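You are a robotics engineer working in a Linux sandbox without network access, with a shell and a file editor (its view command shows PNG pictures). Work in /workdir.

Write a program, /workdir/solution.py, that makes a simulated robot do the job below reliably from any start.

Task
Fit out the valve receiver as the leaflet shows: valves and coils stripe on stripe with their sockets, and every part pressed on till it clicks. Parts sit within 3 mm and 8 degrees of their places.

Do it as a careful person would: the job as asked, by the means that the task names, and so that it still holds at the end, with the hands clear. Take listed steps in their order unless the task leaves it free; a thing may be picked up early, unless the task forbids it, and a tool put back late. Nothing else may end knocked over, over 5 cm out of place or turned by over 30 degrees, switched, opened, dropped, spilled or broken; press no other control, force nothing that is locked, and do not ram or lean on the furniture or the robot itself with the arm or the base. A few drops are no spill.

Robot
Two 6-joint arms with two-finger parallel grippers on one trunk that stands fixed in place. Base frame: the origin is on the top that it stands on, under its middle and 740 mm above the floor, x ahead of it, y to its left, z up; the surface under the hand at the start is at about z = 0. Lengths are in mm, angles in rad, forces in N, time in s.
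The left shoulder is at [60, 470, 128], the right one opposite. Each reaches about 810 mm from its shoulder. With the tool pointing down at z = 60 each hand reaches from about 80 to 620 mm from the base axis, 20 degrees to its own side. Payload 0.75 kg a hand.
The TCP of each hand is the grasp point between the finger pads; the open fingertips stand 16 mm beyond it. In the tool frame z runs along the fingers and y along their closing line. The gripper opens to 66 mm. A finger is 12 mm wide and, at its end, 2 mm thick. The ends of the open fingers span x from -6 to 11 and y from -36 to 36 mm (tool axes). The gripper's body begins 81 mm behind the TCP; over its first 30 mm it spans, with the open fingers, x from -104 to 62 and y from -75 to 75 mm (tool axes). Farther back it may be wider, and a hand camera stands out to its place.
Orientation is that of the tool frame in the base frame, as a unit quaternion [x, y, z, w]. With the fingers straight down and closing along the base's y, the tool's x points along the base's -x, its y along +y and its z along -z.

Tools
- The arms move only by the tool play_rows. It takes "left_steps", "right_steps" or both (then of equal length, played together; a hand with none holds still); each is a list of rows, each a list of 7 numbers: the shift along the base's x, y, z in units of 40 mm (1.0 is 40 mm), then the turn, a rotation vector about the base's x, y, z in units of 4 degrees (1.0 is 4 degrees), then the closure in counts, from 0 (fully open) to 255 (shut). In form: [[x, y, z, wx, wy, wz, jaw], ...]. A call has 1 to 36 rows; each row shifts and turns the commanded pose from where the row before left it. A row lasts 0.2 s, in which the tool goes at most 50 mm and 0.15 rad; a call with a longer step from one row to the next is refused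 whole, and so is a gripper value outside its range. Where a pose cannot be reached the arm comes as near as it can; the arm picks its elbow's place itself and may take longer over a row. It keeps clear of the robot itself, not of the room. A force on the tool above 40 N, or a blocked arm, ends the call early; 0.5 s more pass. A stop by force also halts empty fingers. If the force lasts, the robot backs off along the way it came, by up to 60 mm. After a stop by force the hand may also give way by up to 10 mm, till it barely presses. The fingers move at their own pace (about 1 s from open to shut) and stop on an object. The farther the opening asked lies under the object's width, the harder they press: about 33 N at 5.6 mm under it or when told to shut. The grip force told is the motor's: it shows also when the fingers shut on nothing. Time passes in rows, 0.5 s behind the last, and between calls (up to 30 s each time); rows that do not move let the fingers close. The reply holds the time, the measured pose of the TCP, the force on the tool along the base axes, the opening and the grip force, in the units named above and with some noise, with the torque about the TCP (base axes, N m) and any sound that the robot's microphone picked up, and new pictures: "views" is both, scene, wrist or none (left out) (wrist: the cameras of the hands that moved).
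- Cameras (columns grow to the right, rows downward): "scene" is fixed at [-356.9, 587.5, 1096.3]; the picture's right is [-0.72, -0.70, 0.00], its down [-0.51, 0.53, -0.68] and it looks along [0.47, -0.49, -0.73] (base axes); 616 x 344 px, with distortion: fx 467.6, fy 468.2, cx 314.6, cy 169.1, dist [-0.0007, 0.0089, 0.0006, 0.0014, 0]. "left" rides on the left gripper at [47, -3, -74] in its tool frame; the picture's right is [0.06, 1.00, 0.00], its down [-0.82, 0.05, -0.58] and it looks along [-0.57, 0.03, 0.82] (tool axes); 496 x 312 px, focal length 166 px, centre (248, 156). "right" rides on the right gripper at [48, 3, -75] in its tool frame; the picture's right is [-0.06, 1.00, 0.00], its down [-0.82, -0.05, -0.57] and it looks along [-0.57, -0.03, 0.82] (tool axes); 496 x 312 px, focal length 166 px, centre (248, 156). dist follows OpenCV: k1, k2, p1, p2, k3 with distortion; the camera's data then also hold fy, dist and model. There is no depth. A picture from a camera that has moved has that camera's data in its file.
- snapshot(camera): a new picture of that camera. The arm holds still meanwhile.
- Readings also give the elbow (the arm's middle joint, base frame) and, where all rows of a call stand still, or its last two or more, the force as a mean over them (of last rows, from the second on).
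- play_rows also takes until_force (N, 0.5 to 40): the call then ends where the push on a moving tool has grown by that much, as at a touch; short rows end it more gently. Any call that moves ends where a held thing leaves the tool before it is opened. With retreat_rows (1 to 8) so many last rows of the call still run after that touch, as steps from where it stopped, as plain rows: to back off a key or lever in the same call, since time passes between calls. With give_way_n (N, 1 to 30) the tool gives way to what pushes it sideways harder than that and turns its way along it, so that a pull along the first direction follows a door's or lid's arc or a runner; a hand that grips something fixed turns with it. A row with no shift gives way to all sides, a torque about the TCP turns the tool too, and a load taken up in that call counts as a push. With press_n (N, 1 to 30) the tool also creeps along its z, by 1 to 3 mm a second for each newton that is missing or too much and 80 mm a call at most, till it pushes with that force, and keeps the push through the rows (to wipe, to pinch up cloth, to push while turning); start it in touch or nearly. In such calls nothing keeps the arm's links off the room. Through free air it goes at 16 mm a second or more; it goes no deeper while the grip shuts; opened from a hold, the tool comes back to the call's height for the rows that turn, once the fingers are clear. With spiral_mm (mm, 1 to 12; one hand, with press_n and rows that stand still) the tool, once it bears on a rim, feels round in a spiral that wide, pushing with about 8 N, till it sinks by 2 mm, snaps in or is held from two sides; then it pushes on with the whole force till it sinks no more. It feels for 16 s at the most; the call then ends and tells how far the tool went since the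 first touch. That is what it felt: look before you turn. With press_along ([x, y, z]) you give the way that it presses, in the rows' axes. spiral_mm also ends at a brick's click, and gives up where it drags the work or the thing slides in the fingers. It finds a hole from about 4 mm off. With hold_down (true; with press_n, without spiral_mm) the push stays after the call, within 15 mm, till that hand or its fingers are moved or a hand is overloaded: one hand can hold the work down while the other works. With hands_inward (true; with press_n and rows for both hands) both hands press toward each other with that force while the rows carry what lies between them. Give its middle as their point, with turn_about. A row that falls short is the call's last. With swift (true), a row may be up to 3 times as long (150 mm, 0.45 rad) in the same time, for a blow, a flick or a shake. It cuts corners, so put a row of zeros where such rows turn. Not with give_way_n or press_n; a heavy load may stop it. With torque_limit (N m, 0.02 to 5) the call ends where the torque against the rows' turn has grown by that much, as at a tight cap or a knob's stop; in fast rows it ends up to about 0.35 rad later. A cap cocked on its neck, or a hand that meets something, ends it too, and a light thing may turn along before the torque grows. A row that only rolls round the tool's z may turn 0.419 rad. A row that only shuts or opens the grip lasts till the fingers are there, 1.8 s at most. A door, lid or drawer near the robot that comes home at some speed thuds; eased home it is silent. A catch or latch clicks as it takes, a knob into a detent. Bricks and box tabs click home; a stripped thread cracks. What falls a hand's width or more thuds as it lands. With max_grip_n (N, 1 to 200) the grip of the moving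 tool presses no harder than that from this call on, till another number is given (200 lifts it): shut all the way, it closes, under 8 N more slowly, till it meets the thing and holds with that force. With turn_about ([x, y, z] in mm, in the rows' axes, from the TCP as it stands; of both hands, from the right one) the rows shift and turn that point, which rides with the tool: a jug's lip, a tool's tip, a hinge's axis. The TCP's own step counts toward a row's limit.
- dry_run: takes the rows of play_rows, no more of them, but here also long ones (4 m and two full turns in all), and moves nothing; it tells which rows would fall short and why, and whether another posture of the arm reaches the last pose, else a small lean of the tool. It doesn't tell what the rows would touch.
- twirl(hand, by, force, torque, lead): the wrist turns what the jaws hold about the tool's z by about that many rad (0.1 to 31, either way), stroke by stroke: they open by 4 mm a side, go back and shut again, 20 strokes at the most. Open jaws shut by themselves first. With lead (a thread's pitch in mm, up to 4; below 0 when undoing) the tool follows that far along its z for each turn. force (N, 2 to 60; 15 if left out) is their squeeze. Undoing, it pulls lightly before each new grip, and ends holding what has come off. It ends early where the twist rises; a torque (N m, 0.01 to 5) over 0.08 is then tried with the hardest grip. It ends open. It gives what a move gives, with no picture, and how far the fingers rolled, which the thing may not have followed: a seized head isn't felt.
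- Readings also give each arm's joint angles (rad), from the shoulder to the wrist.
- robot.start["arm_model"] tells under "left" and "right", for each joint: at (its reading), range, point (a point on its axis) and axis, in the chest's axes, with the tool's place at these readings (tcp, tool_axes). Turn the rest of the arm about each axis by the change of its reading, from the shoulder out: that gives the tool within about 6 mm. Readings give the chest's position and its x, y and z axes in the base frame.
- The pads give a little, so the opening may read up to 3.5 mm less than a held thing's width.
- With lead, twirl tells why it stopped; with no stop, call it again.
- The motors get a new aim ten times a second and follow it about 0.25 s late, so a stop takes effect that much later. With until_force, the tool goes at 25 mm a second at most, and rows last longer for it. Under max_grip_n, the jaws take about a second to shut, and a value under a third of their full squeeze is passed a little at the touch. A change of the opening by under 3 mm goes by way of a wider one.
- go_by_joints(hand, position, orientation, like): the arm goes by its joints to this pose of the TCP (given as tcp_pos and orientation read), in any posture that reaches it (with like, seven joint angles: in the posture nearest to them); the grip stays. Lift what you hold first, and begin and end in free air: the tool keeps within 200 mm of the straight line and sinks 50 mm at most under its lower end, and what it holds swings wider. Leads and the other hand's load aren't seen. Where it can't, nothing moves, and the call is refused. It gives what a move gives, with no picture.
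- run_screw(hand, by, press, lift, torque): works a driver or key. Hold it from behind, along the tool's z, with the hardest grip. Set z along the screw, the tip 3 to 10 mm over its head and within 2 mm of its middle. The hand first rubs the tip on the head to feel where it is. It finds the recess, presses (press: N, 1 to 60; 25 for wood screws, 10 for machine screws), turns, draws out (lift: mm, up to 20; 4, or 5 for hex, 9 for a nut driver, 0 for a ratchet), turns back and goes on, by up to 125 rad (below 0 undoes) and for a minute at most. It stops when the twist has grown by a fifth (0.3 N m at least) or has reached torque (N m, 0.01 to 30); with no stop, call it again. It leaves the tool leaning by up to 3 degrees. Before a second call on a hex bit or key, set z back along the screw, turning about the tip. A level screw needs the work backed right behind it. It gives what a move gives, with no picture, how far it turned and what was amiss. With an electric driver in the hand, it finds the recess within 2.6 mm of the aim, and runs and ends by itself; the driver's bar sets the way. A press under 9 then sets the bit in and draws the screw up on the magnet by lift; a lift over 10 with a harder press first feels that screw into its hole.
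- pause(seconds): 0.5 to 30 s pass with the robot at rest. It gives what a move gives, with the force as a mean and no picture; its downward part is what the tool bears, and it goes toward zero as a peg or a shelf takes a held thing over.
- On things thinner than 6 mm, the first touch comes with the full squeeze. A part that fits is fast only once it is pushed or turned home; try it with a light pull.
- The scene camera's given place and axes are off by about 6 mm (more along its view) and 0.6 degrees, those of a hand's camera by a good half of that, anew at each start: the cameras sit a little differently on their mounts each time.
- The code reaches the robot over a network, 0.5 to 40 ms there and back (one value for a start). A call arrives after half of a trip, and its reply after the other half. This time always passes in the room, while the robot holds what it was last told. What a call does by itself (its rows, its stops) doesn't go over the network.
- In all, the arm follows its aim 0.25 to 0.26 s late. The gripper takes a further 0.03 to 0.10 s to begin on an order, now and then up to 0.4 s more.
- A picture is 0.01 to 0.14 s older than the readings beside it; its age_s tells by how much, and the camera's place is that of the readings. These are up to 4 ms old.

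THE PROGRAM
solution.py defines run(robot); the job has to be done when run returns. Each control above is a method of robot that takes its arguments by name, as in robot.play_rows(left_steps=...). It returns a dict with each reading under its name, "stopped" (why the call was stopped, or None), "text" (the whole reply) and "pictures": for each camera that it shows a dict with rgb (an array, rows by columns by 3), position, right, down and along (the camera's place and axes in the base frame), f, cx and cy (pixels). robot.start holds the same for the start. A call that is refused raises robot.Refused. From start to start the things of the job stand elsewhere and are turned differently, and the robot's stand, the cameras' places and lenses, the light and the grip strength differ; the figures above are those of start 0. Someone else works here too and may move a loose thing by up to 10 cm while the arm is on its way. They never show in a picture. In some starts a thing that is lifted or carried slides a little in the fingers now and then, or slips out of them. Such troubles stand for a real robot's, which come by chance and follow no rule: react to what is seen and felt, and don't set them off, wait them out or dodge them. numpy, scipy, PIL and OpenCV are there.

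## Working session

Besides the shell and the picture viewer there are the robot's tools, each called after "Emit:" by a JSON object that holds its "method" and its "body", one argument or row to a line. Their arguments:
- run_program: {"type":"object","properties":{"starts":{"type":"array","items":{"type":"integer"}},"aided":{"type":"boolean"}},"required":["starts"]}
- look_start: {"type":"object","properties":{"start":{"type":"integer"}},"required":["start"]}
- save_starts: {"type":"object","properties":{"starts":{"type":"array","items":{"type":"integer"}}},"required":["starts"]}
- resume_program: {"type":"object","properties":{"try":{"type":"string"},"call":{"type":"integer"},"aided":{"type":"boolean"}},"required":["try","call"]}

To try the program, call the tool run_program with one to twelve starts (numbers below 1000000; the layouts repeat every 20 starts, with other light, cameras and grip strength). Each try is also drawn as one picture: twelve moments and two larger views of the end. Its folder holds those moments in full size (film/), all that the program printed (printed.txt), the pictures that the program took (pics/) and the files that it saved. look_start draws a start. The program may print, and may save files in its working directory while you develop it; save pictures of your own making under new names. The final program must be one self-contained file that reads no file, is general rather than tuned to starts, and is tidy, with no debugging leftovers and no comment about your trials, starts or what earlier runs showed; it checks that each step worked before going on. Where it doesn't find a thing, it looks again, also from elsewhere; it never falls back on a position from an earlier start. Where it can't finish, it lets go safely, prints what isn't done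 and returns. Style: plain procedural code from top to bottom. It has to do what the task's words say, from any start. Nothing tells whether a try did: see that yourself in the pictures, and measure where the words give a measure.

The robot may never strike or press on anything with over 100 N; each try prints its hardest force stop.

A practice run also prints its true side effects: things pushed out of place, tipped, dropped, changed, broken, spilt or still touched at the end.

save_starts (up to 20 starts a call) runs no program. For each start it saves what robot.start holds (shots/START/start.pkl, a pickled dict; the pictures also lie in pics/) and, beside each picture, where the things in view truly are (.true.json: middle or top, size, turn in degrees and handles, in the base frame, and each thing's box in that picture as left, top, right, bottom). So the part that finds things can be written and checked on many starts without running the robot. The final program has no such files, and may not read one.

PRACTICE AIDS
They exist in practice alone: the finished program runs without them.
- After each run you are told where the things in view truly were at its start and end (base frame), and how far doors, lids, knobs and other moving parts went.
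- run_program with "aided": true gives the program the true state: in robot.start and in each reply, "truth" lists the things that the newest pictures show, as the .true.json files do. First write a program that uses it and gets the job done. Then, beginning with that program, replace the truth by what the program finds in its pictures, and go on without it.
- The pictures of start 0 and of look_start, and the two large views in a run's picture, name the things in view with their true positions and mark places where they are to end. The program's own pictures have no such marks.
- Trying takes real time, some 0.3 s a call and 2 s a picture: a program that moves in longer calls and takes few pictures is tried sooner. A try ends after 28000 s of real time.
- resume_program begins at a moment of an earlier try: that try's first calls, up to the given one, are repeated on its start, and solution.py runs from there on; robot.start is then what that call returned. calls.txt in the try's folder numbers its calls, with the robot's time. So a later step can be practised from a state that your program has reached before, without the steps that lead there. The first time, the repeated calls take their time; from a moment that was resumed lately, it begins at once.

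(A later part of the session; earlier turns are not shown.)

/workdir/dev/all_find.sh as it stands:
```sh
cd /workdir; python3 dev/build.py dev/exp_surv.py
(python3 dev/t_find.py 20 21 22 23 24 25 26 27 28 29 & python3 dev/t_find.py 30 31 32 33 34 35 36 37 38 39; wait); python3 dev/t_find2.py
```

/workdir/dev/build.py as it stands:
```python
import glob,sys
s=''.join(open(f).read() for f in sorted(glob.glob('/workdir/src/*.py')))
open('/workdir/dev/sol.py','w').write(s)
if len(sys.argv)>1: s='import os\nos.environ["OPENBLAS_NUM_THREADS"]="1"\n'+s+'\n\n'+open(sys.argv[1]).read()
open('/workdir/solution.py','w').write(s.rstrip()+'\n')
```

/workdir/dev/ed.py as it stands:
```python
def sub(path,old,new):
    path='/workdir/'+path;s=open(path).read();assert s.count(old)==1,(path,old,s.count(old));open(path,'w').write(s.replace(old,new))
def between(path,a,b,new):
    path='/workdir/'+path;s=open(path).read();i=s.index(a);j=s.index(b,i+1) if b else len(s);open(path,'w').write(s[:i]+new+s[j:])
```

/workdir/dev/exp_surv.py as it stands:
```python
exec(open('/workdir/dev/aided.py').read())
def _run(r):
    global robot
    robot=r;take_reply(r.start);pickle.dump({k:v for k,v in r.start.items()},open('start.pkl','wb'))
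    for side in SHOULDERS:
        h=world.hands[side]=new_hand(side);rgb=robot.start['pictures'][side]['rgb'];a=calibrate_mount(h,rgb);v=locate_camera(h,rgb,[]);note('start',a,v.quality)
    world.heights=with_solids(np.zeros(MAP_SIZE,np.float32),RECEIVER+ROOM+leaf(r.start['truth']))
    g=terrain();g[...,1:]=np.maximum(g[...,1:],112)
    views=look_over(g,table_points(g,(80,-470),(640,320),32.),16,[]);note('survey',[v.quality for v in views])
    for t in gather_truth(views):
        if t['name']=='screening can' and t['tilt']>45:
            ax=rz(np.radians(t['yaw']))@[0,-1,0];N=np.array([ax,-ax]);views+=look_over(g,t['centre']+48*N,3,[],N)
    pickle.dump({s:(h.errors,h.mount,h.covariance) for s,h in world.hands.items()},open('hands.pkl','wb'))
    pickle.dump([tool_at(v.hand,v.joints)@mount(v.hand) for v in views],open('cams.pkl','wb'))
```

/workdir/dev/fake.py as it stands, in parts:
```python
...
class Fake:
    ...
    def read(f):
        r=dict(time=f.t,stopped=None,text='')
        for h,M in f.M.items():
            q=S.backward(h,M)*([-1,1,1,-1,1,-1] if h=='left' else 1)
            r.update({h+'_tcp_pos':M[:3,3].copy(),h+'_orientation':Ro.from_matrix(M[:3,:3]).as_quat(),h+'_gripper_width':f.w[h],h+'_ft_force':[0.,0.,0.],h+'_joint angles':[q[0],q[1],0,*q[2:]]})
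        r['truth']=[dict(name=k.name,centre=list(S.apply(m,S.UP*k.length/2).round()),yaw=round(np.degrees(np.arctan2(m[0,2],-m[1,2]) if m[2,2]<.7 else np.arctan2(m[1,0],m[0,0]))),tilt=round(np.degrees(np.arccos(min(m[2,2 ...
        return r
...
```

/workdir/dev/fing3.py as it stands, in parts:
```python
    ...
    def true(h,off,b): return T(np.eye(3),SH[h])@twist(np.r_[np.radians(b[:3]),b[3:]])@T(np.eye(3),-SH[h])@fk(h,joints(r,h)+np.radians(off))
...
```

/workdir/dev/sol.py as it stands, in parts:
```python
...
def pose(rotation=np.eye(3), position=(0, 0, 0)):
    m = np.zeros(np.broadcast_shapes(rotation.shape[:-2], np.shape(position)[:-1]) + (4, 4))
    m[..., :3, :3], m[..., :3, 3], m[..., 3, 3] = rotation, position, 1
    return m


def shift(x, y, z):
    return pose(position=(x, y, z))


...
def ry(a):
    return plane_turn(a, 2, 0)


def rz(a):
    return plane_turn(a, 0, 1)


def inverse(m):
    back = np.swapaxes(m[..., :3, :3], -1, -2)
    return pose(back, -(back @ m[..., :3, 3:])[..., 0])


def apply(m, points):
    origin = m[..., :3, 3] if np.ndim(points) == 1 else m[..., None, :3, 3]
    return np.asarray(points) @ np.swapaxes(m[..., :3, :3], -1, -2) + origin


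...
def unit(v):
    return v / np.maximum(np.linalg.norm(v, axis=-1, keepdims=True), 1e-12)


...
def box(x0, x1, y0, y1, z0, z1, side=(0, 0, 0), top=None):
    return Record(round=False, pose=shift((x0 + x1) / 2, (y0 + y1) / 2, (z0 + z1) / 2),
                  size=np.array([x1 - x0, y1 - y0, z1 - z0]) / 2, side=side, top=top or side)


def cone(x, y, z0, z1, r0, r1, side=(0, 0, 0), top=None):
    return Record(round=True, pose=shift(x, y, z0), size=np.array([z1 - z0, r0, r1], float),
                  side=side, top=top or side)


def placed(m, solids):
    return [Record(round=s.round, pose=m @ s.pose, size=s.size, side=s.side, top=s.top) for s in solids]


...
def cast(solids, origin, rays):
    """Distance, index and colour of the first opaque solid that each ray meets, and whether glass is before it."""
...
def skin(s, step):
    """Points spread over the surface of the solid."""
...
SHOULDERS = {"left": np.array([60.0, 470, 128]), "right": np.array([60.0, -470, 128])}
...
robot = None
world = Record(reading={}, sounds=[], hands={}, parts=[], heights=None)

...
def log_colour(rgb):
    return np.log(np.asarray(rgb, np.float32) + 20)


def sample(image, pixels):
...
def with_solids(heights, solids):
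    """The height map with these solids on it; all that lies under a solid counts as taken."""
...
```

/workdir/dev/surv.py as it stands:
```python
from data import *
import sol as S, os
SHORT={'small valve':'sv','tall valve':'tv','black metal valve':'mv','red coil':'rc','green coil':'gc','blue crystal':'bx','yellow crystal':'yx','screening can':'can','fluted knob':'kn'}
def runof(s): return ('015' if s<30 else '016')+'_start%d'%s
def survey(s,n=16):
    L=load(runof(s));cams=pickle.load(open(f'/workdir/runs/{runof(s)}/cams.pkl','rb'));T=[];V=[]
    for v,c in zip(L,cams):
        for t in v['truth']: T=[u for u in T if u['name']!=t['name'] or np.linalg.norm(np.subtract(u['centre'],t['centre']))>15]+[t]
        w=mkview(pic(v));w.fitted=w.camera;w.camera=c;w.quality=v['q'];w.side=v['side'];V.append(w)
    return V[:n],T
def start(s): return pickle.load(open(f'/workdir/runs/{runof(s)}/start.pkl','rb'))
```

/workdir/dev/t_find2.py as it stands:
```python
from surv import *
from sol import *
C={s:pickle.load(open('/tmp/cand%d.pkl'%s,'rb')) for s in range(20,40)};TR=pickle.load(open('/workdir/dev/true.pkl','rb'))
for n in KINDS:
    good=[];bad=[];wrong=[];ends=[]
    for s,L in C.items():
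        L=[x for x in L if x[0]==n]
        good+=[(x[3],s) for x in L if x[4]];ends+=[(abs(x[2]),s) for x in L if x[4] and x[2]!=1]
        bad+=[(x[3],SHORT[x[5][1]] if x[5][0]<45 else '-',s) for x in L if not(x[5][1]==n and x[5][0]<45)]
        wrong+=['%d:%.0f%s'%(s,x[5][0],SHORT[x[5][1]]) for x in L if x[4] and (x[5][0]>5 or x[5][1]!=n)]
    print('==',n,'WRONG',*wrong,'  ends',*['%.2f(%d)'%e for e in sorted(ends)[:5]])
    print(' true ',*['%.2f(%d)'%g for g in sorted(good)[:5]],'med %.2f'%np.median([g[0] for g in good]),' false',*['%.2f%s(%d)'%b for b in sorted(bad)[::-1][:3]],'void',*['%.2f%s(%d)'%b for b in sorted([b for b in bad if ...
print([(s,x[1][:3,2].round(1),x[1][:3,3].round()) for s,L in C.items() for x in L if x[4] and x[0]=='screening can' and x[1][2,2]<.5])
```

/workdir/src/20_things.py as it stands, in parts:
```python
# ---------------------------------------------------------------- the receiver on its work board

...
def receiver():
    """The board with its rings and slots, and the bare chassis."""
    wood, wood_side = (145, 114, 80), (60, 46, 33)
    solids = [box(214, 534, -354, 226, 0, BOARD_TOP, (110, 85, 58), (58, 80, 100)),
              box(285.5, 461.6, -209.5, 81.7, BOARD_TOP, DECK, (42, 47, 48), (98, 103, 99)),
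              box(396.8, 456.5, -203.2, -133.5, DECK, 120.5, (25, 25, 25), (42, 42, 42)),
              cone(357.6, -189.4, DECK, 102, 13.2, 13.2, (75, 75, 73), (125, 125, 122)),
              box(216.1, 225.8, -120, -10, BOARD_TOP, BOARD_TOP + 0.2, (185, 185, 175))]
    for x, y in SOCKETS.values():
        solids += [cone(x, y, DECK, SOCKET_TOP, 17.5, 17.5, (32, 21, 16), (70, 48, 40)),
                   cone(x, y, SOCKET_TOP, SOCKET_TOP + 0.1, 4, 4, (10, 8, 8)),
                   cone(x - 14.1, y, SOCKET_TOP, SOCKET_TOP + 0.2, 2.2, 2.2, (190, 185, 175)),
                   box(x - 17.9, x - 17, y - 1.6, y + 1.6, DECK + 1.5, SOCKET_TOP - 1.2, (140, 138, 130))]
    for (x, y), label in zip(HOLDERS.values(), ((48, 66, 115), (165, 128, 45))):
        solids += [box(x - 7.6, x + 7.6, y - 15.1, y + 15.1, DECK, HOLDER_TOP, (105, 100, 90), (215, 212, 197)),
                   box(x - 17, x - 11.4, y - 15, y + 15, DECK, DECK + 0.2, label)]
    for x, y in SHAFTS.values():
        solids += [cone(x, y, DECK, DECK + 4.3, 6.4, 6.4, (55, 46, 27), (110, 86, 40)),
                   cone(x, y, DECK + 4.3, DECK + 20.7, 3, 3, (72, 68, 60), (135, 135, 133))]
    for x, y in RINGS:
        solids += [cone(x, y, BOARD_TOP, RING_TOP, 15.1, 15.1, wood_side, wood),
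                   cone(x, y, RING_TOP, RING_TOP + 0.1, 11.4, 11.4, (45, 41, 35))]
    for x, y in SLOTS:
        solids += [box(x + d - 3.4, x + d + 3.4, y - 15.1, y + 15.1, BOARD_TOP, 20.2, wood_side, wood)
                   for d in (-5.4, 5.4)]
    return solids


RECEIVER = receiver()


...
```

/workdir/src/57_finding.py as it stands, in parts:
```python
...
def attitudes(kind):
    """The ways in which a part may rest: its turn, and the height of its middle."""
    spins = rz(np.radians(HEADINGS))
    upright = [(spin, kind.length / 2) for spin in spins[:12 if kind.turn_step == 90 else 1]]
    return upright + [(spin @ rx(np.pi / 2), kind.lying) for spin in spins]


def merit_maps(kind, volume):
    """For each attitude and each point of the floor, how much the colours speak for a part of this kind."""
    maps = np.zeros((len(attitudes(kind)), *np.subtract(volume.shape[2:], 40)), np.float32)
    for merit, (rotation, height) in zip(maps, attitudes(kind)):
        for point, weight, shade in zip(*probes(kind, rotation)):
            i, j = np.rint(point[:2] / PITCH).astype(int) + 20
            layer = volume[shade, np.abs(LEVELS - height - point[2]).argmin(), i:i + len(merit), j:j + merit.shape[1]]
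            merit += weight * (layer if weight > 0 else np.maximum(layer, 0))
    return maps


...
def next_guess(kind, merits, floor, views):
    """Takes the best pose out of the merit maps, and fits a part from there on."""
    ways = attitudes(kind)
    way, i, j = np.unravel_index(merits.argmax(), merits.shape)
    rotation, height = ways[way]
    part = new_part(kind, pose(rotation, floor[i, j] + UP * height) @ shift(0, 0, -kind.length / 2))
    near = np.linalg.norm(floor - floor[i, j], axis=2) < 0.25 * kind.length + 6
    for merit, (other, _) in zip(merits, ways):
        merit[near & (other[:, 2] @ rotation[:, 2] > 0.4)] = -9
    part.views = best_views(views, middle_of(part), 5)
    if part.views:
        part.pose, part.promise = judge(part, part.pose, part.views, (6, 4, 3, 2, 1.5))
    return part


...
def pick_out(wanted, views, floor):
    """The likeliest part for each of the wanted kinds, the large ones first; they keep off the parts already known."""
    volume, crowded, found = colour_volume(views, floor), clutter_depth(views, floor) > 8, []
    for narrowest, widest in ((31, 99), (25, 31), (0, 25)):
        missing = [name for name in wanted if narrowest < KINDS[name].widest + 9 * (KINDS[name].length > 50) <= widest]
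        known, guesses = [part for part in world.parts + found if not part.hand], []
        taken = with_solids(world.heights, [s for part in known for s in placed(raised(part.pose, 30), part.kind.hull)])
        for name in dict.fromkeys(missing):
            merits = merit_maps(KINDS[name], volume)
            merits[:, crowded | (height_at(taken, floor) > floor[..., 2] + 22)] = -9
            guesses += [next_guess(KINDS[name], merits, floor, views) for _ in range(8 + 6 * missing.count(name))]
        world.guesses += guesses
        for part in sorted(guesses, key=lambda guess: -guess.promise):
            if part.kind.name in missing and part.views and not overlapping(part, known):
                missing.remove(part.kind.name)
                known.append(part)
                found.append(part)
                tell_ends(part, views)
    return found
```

```bash
cd /workdir; python3 - <<'E'
import sys;sys.path.insert(0,'/workdir/dev')
from ed import *
sub('src/57_finding.py','''    for merit, (rotation, height) in zip(maps, attitudes(kind)):
''','''    for merit, (rotation, height) in zip(maps, attitudes(kind)):
        merit -= 0.4 * (kind.length < 50 and height > 12)
''')
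sub('src/57_finding.py','''        merit[near & (other[:, 2] @ rotation[:, 2] > 0.4)] = -9
''','''        merit[near] -= 9 if other[:, 2] @ rotation[:, 2] > 0.4 else 0.12
''')
sub('src/57_finding.py','''        taken = with_solids(world.heights, [s''','''        taken = with_solids(cv2.dilate(world.heights, np.ones((7, 7))),
                            [s''')
sub('src/57_finding.py','range(8 + 6 * missing.count(name))','range(10 + 6 * missing.count(name))')
E
sh dev/all_find.sh | cut -c1-150
```

```text
18 s
16 s
== small valve WRONG 39:5sv   ends 0.15(37) 0.25(23) 0.25(39) 0.29(22) 0.36(32)
 true  0.55(39) 0.55(37) 0.55(23) 0.56(39) 0.63(38) med 0.79  false 0.63mv(25) 0.62mv(39) 0.61mv(33) void 0.40-(37) 0.38-(28) 0.34-(25)
== screening can WRONG 29:53can   ends 0.05(29) 0.11(37) 0.14(37) 0.25(39) 0.35(20)
 true  0.27(29) 0.50(20) 0.60(26) 0.64(31) 0.65(27) med 0.80  false 0.58tv(28) 0.56tv(39) 0.55tv(39) void 0.36-(32) 0.35-(35) 0.35-(25)
== green coil WRONG   ends 0.26(26) 0.28(29) 0.30(24) 0.31(35) 0.32(20)
 true  0.52(27) 0.61(20) 0.62(26) 0.63(29) 0.65(24) med 0.72  false 0.34mv(39) 0.32mv(33) 0.30mv(30) void 0.29-(21) 0.22-(37) 0.21-(25)
== red coil WRONG   ends 0.02(20) 0.06(31) 0.08(37) 0.08(38) 0.11(32)
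 true  0.62(20) 0.68(25) 0.70(28) 0.71(38) 0.75(36) med 0.78  false 0.31-(20) 0.29yx(30) 0.28-(29) void 0.31-(20) 0.28-(29) 0.28-(30)
== black metal valve WRONG 34:6mv 37:18mv   ends 0.04(37) 0.09(38) 0.17(36) 0.18(34) 0.20(35)
 true  0.57(37) 0.68(34) 0.69(38) 0.72(28) 0.78(21) med 0.83  false 0.52sv(38) 0.49sv(21) 0.48sv(39) void 0.27-(32) 0.23-(20) 0.23-(39)
== tall valve WRONG 20:6tv   ends 0.34(23) 0.34(20) 0.38(27) 0.42(37) 0.42(36)
 true  0.51(20) 0.65(32) 0.65(33) 0.66(36) 0.68(23) med 0.73  false 0.61can(23) 0.43rc(21) 0.43mv(39) void 0.35-(30) 0.32-(28) 0.31-(27)
== yellow crystal WRONG 37:5yx   ends 0.10(20) 0.12(37) 0.13(33) 0.19(31) 0.28(38)
 true  0.43(20) 0.43(37) 0.46(38) 0.46(33) 0.47(23) med 0.56  false 0.36-(25) 0.34-(24) 0.34-(25) void 0.36-(25) 0.34-(24) 0.34-(25)
== blue crystal WRONG 39:10bx   ends 0.06(21) 0.13(39) 0.31(29) 0.36(28) 0.36(31)
 true  0.43(39) 0.49(37) 0.50(21) 0.54(20) 0.59(29) med 0.72  false 0.48-(23) 0.46-(25) 0.45-(25) void 0.48-(23) 0.46-(25) 0.45-(25)
== fluted knob WRONG 38:5kn   ends
 true  0.59(24) 0.60(38) 0.66(30) 0.66(39) 0.66(31) med 0.77  false 0.50mv(37) 0.50mv(37) 0.32mv(37) void 0.30-(25) 0.29-(32) 0.28-(23)
[(20, array([-1. , -0.2,  0. ]), array([207., 145.,  20.])), (29, array([-0.8,  0.6,  0. ]), array([685., 126.,  18.])), (37, array([-0.,  1.,  0.]), 
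```

```bash
cd /workdir
grep -v "swoop\|true held\|found\|carried\|target\|choice" runs/014_start9/notes.txt | cut -c1-150 | sed -n 1,125p
```

```text
31 49 survey [0.48 0.54 0.45 0.47 0.50 0.44 0.38 0.44 0.37 0.51 0.47 0.37 0.43 0.45]
31 49 STEP 0 small valve
33 62 seen 0.30 [-0.9 0.7 -0.1] [-1.0 -0.5 -0.4] stripe 0.75 -177.26
35 66 seen 0.29 [-0.4 -0.1 -0.8] [0.2 0.1 0.1] stripe 0.42 -177.28
37 68 pick open 66.00 share 0.28 pose [202.6 111.2 25.2] [0.41 -0.91 -0.01]
40 73 sink [0.2 0.5 -0.6]
41 74 shut 30.60 expected 30
43 75 grip 0.11 30.60 [22.1 -0.0 24.1] [-0.79 0.00 -0.61] stripe 0.67
47 84 hover 0.32 0.10 [22.1 -0.0 24.1] [-0.79 0.00 -0.61] 0.30
50 90 sink [-1.1 1.5 -2.7]
51 91 wiggle [-0.6 -3.4 9.2] [-1.3 -0.9 -0.4] [-0.10 0.40 5.90] 5.37 []
52 93 wiggle [0.6 -1.7 8.9] [-1.2 -1.7 -0.7] [-0.40 2.20 9.40] 11.10 []
53 95 wiggle [3.7 -2.4 7.5] [-2.5 -2.1 -0.3] [6.10 -5.10 5.50] 15.68 []
54 96 wiggle [2.1 -1.5 3.7] [-2.1 -2.3 1.0] [3.30 -2.00 10.10] 17.92 []
56 97 pressed [] 0.12 [0.7 -0.6 4.2] [-0.01 0.01 1.00]
58 99 hover 0.29 0.12 [22.1 -0.0 24.1] [-0.79 0.00 -0.61] 0.03
63 106 slide [-5.3 4.1 57.8] [1.20 -0.40 -3.60]
64 107 sink [7.7 -8.3 -2.3]
65 109 wiggle [-11.9 6.2 7.1] [2.8 4.6 40.2] [11.80 -7.40 -0.50] 3.30 []
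66 110 wiggle [-12.2 7.1 6.8] [2.3 4.6 40.4] [11.40 -5.40 4.00] 9.06 []
67 112 wiggle [-12.5 8.7 6.6] [1.6 4.3 40.2] [9.10 -3.80 6.00] 14.88 []
68 113 wiggle [-14.4 9.5 6.8] [1.1 4.5 40.3] [6.60 -3.10 8.80] 21.07 []
70 114 pressed [] 0.11 [-7.1 4.5 20.1] [0.07 -0.01 1.00]
72 116 hover 0.32 0.12 [22.1 -0.0 24.1] [-0.79 0.00 -0.61] 0.00
77 120 slide [-11.5 6.8 56.8] [1.30 0.10 -3.90]
78 121 sink [13.0 -11.0 -2.0]
79 122 wiggle [-17.9 9.0 5.9] [2.0 4.3 37.6] [11.20 -7.10 -0.40] 2.38 []
80 124 wiggle [-17.6 13.1 4.4] [2.3 4.6 37.9] [9.90 -4.00 2.50] 6.91 []
81 126 wiggle [-20.6 12.3 4.2] [1.5 4.2 37.1] [9.10 -5.00 5.50] 12.73 []
82 127 wiggle [-20.3 12.4 3.8] [0.4 4.0 37.4] [7.70 -3.90 8.80] 18.35 []
84 128 pressed [] 0.12 [-13.5 10.6 16.7] [0.06 -0.01 1.00]
89 142 sink [0.0 0.4 -0.1]
89 142 down [0.1 -0.4 -1.3] [0.1 -0.2 -0.3]
94 156 seen 0.10 [0.0 0.0 0.0] [0.0 0.0 0.0] stripe 0.00 16.00
94 156 LOST small valve [460.1 169.6 9.0]
106 185 seen 0.31 [0.1 0.1 -1.0] [-0.3 1.2 0.1] stripe 0.26 -169.38
108 190 seen 0.28 [0.4 -0.3 2.3] [0.5 -1.8 -0.4] stripe 0.25 87.97
110 195 seen 0.32 [-0.1 0.1 0.4] [-0.0 0.1 0.3] stripe 0.48 -169.89
112 200 seen 0.25 [0.1 0.0 -0.2] [0.1 -0.4 -0.0] stripe 0.30 -169.96
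114 201 pick open 65.02 share 0.25 pose [458.9 159.2 28.3] [-0.97 -0.24 -0.07]
117 206 sink [0.1 0.5 -0.8]
118 208 shut 31.40 expected 30
120 209 grip 0.10 31.30 [21.6 -0.0 24.3] [-0.78 0.00 -0.62] stripe 0.08
124 219 sink [-3.1 1.8 -2.8]
125 220 sink [-3.6 2.2 -2.6]
126 222 sink [-4.6 3.0 -2.2]
126 222 down [5.3 -3.2 0.8] [-0.2 -1.3 -0.6]
131 236 seen 0.04 [0.0 0.0 0.0] [0.0 0.0 0.0] stripe 0.02 4.00
131 236 LOST small valve [465.3 166.8 9.0]
143 263 seen 0.23 [-1.6 1.6 -0.9] [0.1 -0.1 -1.5] stripe 0.11 349.00
145 266 seen 0.25 [1.1 -0.0 0.3] [-0.4 0.0 0.3] stripe 0.12 353.00
147 267 pick open 35.00 share 0.26 pose [566.0 147.7 15.4] [0.07 1.00 -0.02]
149 271 sink [0.7 0.0 -1.7]
150 272 sink [0.4 0.3 -0.4]
151 273 shut 25.80 expected 28
153 275 grip 0.17 25.80 [59.9 0.2 40.7] [-0.88 -0.00 -0.47] stripe 0.06
158 287 sink [-0.2 0.1 -1.4]
158 287 down [0.3 -0.4 -0.0] [-0.2 -0.1 0.1]
163 301 seen 0.32 [1.4 2.8 1.8] [2.2 -1.2 -0.0] stripe 0.45 34.37
165 306 seen 0.32 [-0.2 -0.9 -0.3] [-2.6 1.6 0.0] stripe 1.39 32.37
167 308 pick open 62.00 share 0.27 pose [461.5 172.0 10.4] [0.01 -0.02 1.00]
170 313 sink [0.1 -0.7 -0.1]
171 314 shut 28.60 expected 30
173 315 grip 0.28 28.60 [10.3 -0.6 33.1] [-0.30 -0.00 -0.96] stripe 2.45
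177 322 hover 0.36 0.23 [12.8 -0.2 30.9] [-0.39 -0.00 -0.92] 3.16
179 326 sink [0.6 0.0 -3.9]
180 327 wiggle [-0.5 -0.1 5.3] [-1.1 -0.7 -0.2] [0.80 -0.70 -4.10] 0.44 []
181 327 !! play_rows None snap
181 329 wiggle [-1.8 0.3 1.9] [-1.0 -1.0 -1.7] [3.20 -1.40 -6.90] 3.05 [snap]
183 330 pressed [snap] 0.27 [-0.0 1.6 1.1] [-0.02 -0.01 1.00]
185 333 STEP 1 small valve
188 345 seen 0.33 [1.9 -1.4 -2.9] [-2.5 -2.1 -0.5] stripe 0.18 6.00
190 347 seen 0.32 [-0.1 -0.3 0.3] [0.0 0.0 -0.1] stripe 0.11 6.00
192 349 pick open 53.48 share 0.24 pose [498.7 -47.9 21.5] [0.63 -0.77 0.00]
195 354 sink [0.9 1.2 0.5]
196 356 shut 26.10 expected 28
198 357 grip 0.23 25.40 [-45.8 -0.9 19.2] [0.99 0.01 -0.15] stripe 0.19
202 366 sink [-1.3 -1.6 -5.2]
203 368 sink [-2.0 -3.6 -5.0]
203 368 down [2.1 3.7 3.9] [1.0 -0.6 -0.1]
207 380 seen 0.28 [1.5 1.8 3.7] [-0.0 -1.9 0.0] stripe 0.04 12.00
209 381 pick open 60.00 share 0.28 pose [194.4 -164.4 18.4] [-1.00 -0.01 -0.02]
211 384 sink [1.2 -1.0 0.3]
212 386 shut 25.30 expected 28
214 386 grip 0.31 25.30 [69.6 0.9 11.4] [-1.00 -0.01 -0.10] stripe 0.27
218 391 sink [-1.0 -1.4 -5.0]
219 392 sink [-1.8 -3.7 -4.7]
219 392 down [1.8 3.5 3.4] [1.2 -0.2 -0.2]
223 400 seen 0.33 [0.5 2.8 3.9] [0.0 -1.7 -0.1] stripe 0.25 128.58
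225 402 seen 0.31 [-0.5 -0.8 0.6] [0.0 0.1 -0.0] stripe 0.33 -102.31
227 404 seen 0.34 [0.3 0.1 0.2] [0.0 -0.3 -0.4] stripe 0.39 127.80
229 406 seen 0.33 [0.2 0.0 -0.4] [-0.0 -0.0 0.1] stripe 0.50 127.25
231 407 pick open 60.00 share 0.25 pose [193.1 -163.9 19.7] [-1.00 0.00 -0.03]
233 410 sink [-0.0 1.3 0.3]
234 412 shut 25.60 expected 28
236 413 grip 0.26 25.60 [55.8 -0.9 47.7] [-0.79 0.01 -0.61] stripe 0.20
240 423 sink [-0.3 -2.0 -6.4]
241 424 sink [0.0 -4.3 -5.9]
241 424 down [-1.8 5.3 4.4] [0.8 1.4 -1.8]
246 438 seen 0.07 [0.0 0.0 0.0] [0.0 0.0 0.0] stripe 0.20 13.00
246 438 LOST small valve [178.2 -154.7 0.0]
258 472 seen 0.33 [-3.4 -1.9 0.6] [-0.4 -0.4 -4.2] stripe 1.29 119.33
260 477 seen 0.35 [2.5 0.7 1.4] [-0.6 -0.5 -0.1] stripe 1.68 118.24
262 478 pick open 66.00 share 0.28 pose [132.5 -193.9 17.7] [-0.64 0.77 -0.01]
264 482 sink [-0.1 -0.4 0.5]
265 483 shut 26.30 expected 28
267 484 grip 0.29 26.30 [41.2 -0.1 18.0] [-0.95 0.00 -0.32] stripe 1.49
Traceback (most recent call last):
  File "<string>", line 34, in run
  File "solution.py", line 1558, in run
    if not fit_step(step):
           ~~~~~~~~^^^^^^
  File "solution.py", line 1544, in fit_step
    move_part(part, plan, ground, True)
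    ~~~~~~~~~^^^^^^^^^^^^^^^^^^^^^^^^^^
  File "solution.py", line 1481, in move_part
    carry_on(hand, plan, ground, may_fit)
    ~~~~~~~~^^^^^^^^^^^^^^^^^^^^^^^^^^^^^
  File "solution.py", line 1464, in carry_on
    raise RuntimeError("no place for the " + hand.held.kind.name)
RuntimeError: no place for the small valve
267 484 END
```

```bash
cd /workdir; python3 - <<'E'
import sys;sys.path.insert(0,'/workdir/dev')
from ed import *
between('src/20_things.py','# ---------------------------------------------------------------- the receiver','    for x, y in SOCKETS.values():','''# ---------------------------------------------------------------- the receiver, from the middle of its work board

BOARD_TOP, DECK, SOCKET_TOP, HOLDER_TOP, RING_TOP = 9.0, 59.0, 74.0, 71.3, 24.0
SOCKETS = {"V1": (58.6, 117.4), "RED": (58.6, 52.6), "V2": (58.6, -12.2),
           "GREEN": (0.1, 85.0), "OUTPUT": (-2.1, 14.2), "RECT": (-8.2, -56.7)}
HOLDERS = {"BLUE": (-62.8, 40.4), "YELLOW": (-62.8, -16.3)}
SHAFTS = {"GAIN": (-58.7, 113.3), "TUNE": (-58.7, -101.3)}
RINGS = [(-5.4, 192.3), (-5.4, 258.1), (-5.4, -188.3), (-5.4, -255.1), (98.7, -186.2), (98.7, -252.9)]
SLOTS = [(-101.4, -255.3), (-101.4, -188.5)]
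TABLE = [box(-150, 900, -900, 900, -40, 0, (165, 158, 140))]
PAPER = (195, 195, 185)
LEAFLET = [box(0, 193, -210, 210, 0, 4, PAPER)] + placed(pose(ry(np.radians(27)), (10.5, 0, 2)),
                                                         [box(0, 1, -210, 210, 0, 297, PAPER)])


def receiver_solids():
    """The board with its rings and slots, and the bare chassis."""
    wood, wood_side = (145, 114, 80), (60, 46, 33)
    solids = [box(-160, 160, -290, 290, 0, BOARD_TOP, (110, 85, 58), (58, 80, 100)),
              box(-88.5, 87.6, -145.5, 145.7, BOARD_TOP, DECK, (42, 47, 48), (98, 103, 99)),
              box(22.8, 82.5, -139.2, -69.5, DECK, 120.5, (25, 25, 25), (42, 42, 42)),
              cone(-16.4, -125.4, DECK, 102, 13.2, 13.2, (75, 75, 73), (125, 125, 122)),
              box(-157.9, -148.2, -56, 54, BOARD_TOP, BOARD_TOP + 0.2, (185, 185, 175))]
''')
sub('src/20_things.py','''    return solids


RECEIVER = receiver()
''','''    return solids
''')
import glob,re
for f in glob.glob('/workdir/src/*.py'):
    s=open(f).read();s2=re.sub(r'\bRECEIVER\b','world.receiver',s)
    if s2!=s: open(f,'w').write(s2)
sub('src/30_arms.py','world = Record(reading={}, sounds=[], hands={}, parts=[], heights=None)','world = Record(reading={}, sounds=[], hands={}, parts=[], board=None, receiver=[], fixtures=[], heights=None)')
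open('/workdir/src/58_room.py','w').write('''# ---------------------------------------------------------------- getting to know the place

ROBOT_BODY = [cone(0, 0, 0, 900, 45, 45, (40, 42, 55))] + [
    cone(x, y, 0, top, radius, radius, (35, 35, 36)) for x, y, _ in SHOULDERS.values()
    for top, radius in ((25, 105), (130, 70))]
UNKNOWN_HEIGHT = 120.0


def scene_pixels(picture, points):
    x, y, z = ((points - picture["position"]) @ picture[axis] for axis in ("right", "down", "along"))
    return np.stack([x / z * picture["f"] + picture["cx"], y / z * picture["fy"] + picture["cy"]], -1)


def scene_agreement(picture, image, solids, m, shifts):
    """For each shift of the solids from m, how well their colours correlate with the scene camera's picture."""
    solids, origin = placed(m, solids), picture["position"]
    corners = unit(np.vstack([skin(s, 1000) for s in solids]) - origin)
    axes = np.array([picture["right"], picture["down"], picture["along"]])
    slopes = (corners @ axes[:2].T) / (corners @ axes[2:].T)
    grid = np.meshgrid(*np.linspace(slopes.min(0) - 0.02, slopes.max(0) + 0.02, 48).T, [1])
    rays = unit(np.dstack(grid).reshape(-1, 3) @ axes)
    depth, index, colours, _ = cast(solids, origin, rays)
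    widened = cv2.dilate(np.where(index < 0, 0, depth).reshape(48, 48), np.ones((5, 5))).ravel()
    points = (origin + rays * np.where(index < 0, widened, depth)[:, None])[widened > 0]
    expected = log_colour(np.where(index[:, None] < 0, TABLE[0].top, colours))[widened > 0]
    seen = sample(image, scene_pixels(picture, points + shifts[:, None]))
    expected, seen = (3 * logs - 2.5 * logs.mean(-1, keepdims=True) for logs in (expected, seen))
    expected, seen = (unit((logs - logs.mean(-2, keepdims=True)).reshape(logs.shape[:-2] + (-1,)))
                      for logs in (expected, seen))
    return seen @ expected


def find_in_scene(picture, solids, middle, spread):
    """The pose on the table, about middle, at which the solids agree best with the scene picture, and how well."""
    matrix = np.array([[picture["f"], 0, picture["cx"]], [0, picture["fy"], picture["cy"]], [0, 0, 1]])
    image = log_colour(cv2.undistort(picture["rgb"], matrix, np.array(picture["dist"], float)))
    best = (-1, shift(*middle, 0))
    for reach, step, turns in ((spread, 20, range(-64, 65, 8)), (24, 6, range(-8, 9, 2)), (8, 2, np.arange(-2, 2.1, 0.5))):
        offsets = np.arange(-reach, reach + 1, step)
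        shifts, start, best = np.dstack(np.meshgrid(offsets, offsets, [0])).reshape(-1, 3), best[1], (-1, None)
        for m in start @ pose(rz(np.radians(turns))):
            scores = scene_agreement(picture, cv2.GaussianBlur(image, (0, 0), 0.5 + step / 10), solids, m, shifts)
            best = max(best, (scores.max(), shift(*shifts[scores.argmax()]) @ m), key=lambda pair: pair[0])
    return best
''')
sub('dev/surv.py','def runof','S.world.board=S.shift(374,-64,0);RECEIVER=S.world.receiver=S.placed(S.world.board,S.receiver_solids())\ndef runof')
E
python3 dev/build.py dev/exp_surv.py; cat > dev/t_scene.py <<'E'
import os;os.environ['OPENBLAS_NUM_THREADS']='1'
from surv import *
from sol import *
import time
for s in map(int,sys.argv[1:]):
    st=start(s);p=st['pictures']['scene'];t0=time.time();T=survey(s)[1]
    a,m=find_in_scene(p,receiver_solids(),(380,0),260)
    b,l=find_in_scene(p,LEAFLET,apply(m,[200,0,0])[:2],200)
    t=[t for t in T if 'leaflet' in t['name']][0];rel=world.board@inverse(m)@l
    yaw=lambda m:np.degrees(np.arctan2(m[1,0],m[0,0]))
    print(s,'%.2f'%a,m[:2,3]-[374,-64],'%.1f'%yaw(m),' leaflet %.2f'%b,(apply(rel,[96.5,0,0])-t['centre'])[:2],'%.1f'%(yaw(rel)-t['yaw']-90),'%.0fs'%(time.time()-t0),flush=True)
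E
(python3 dev/t_scene.py 20 21 22 23 24 25 26 27 28 29 & python3 dev/t_scene.py 30 31 32 33 34 35 36 37 38 39; wait) | sort
```

```text
20 0.61 [-10.   8.] 0.5  leaflet 0.21 [-53.  263.9] 58.0 4s
21 0.61 [-4.  4.] 0.0  leaflet 0.19 [-23.7 345.7] 63.0 3s
22 0.62 [ 8. 14.] -0.5  leaflet 0.20 [54.9 -4.4] -11.0 3s
23 0.63 [2. 8.] -1.0  leaflet 0.22 [-27.  333.8] 64.5 3s
24 0.59 [  8. -12.] 1.0  leaflet 0.25 [-152.9  204.5] 41.5 3s
25 0.58 [ 2. 12.] 0.0  leaflet 0.21 [-135.4  186.8] 45.5 3s
26 0.60 [-20.  26.] -0.5  leaflet 0.21 [-218.3  166. ] 37.5 3s
27 0.79 [-8. -2.] 0.5  leaflet 0.27 [110.9 -81.8] -36.0 3s
28 0.64 [4. 4.] 0.5  leaflet 0.21 [   4.4 -159.3] 16.0 3s
29 0.59 [-28.  -4.] -0.5  leaflet 0.21 [-21.5 296.4] 62.0 3s
30 0.51 [-20. -10.] -1.5  leaflet 0.20 [9.5 1.3] 2.0 3s
31 0.57 [  8. -14.] -0.5  leaflet 0.20 [  98.7 -190.7] 13.5 3s
32 0.58 [14. -4.] -0.5  leaflet 0.21 [ -4.2 -52. ] -63.5 3s
33 0.57 [14.  0.] -1.5  leaflet 0.18 [143.5 -67. ] -18.5 3s
34 0.59 [ -2. -24.] 0.0  leaflet 0.20 [ 20.3 -42.3] 4.0 3s
35 0.61 [ 2. 12.] 0.0  leaflet 0.19 [-141.7  250.8] 49.0 3s
36 0.66 [2. 0.] -0.5  leaflet 0.27 [-152.4  275.5] 74.0 3s
37 0.50 [-4. -4.] 0.5  leaflet 0.22 [-141.1  287.5] 43.5 3s
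38 0.53 [-16. -14.] 0.0  leaflet 0.23 [-145.6  206.7] 40.5 3s
39 0.62 [ -2. -22.] 0.5  leaflet 0.26 [-147.6  200.4] 47.0 3s
```

```bash
cd /workdir; ls; wc -l src/*.py
```

```text
dev
pics
runs
shots
solution.py
src
src_v1
start0
v
  227 src/10_geometry.py
  137 src/20_things.py
  185 src/30_arms.py
  223 src/40_cameras.py
  101 src/43_colours.py
  133 src/45_fitting.py
  130 src/50_travel.py
   72 src/55_survey.py
  106 src/57_finding.py
   44 src/58_room.py
  157 src/60_planning.py
  206 src/70_handling.py
  132 src/90_run.py
 1853 total
```

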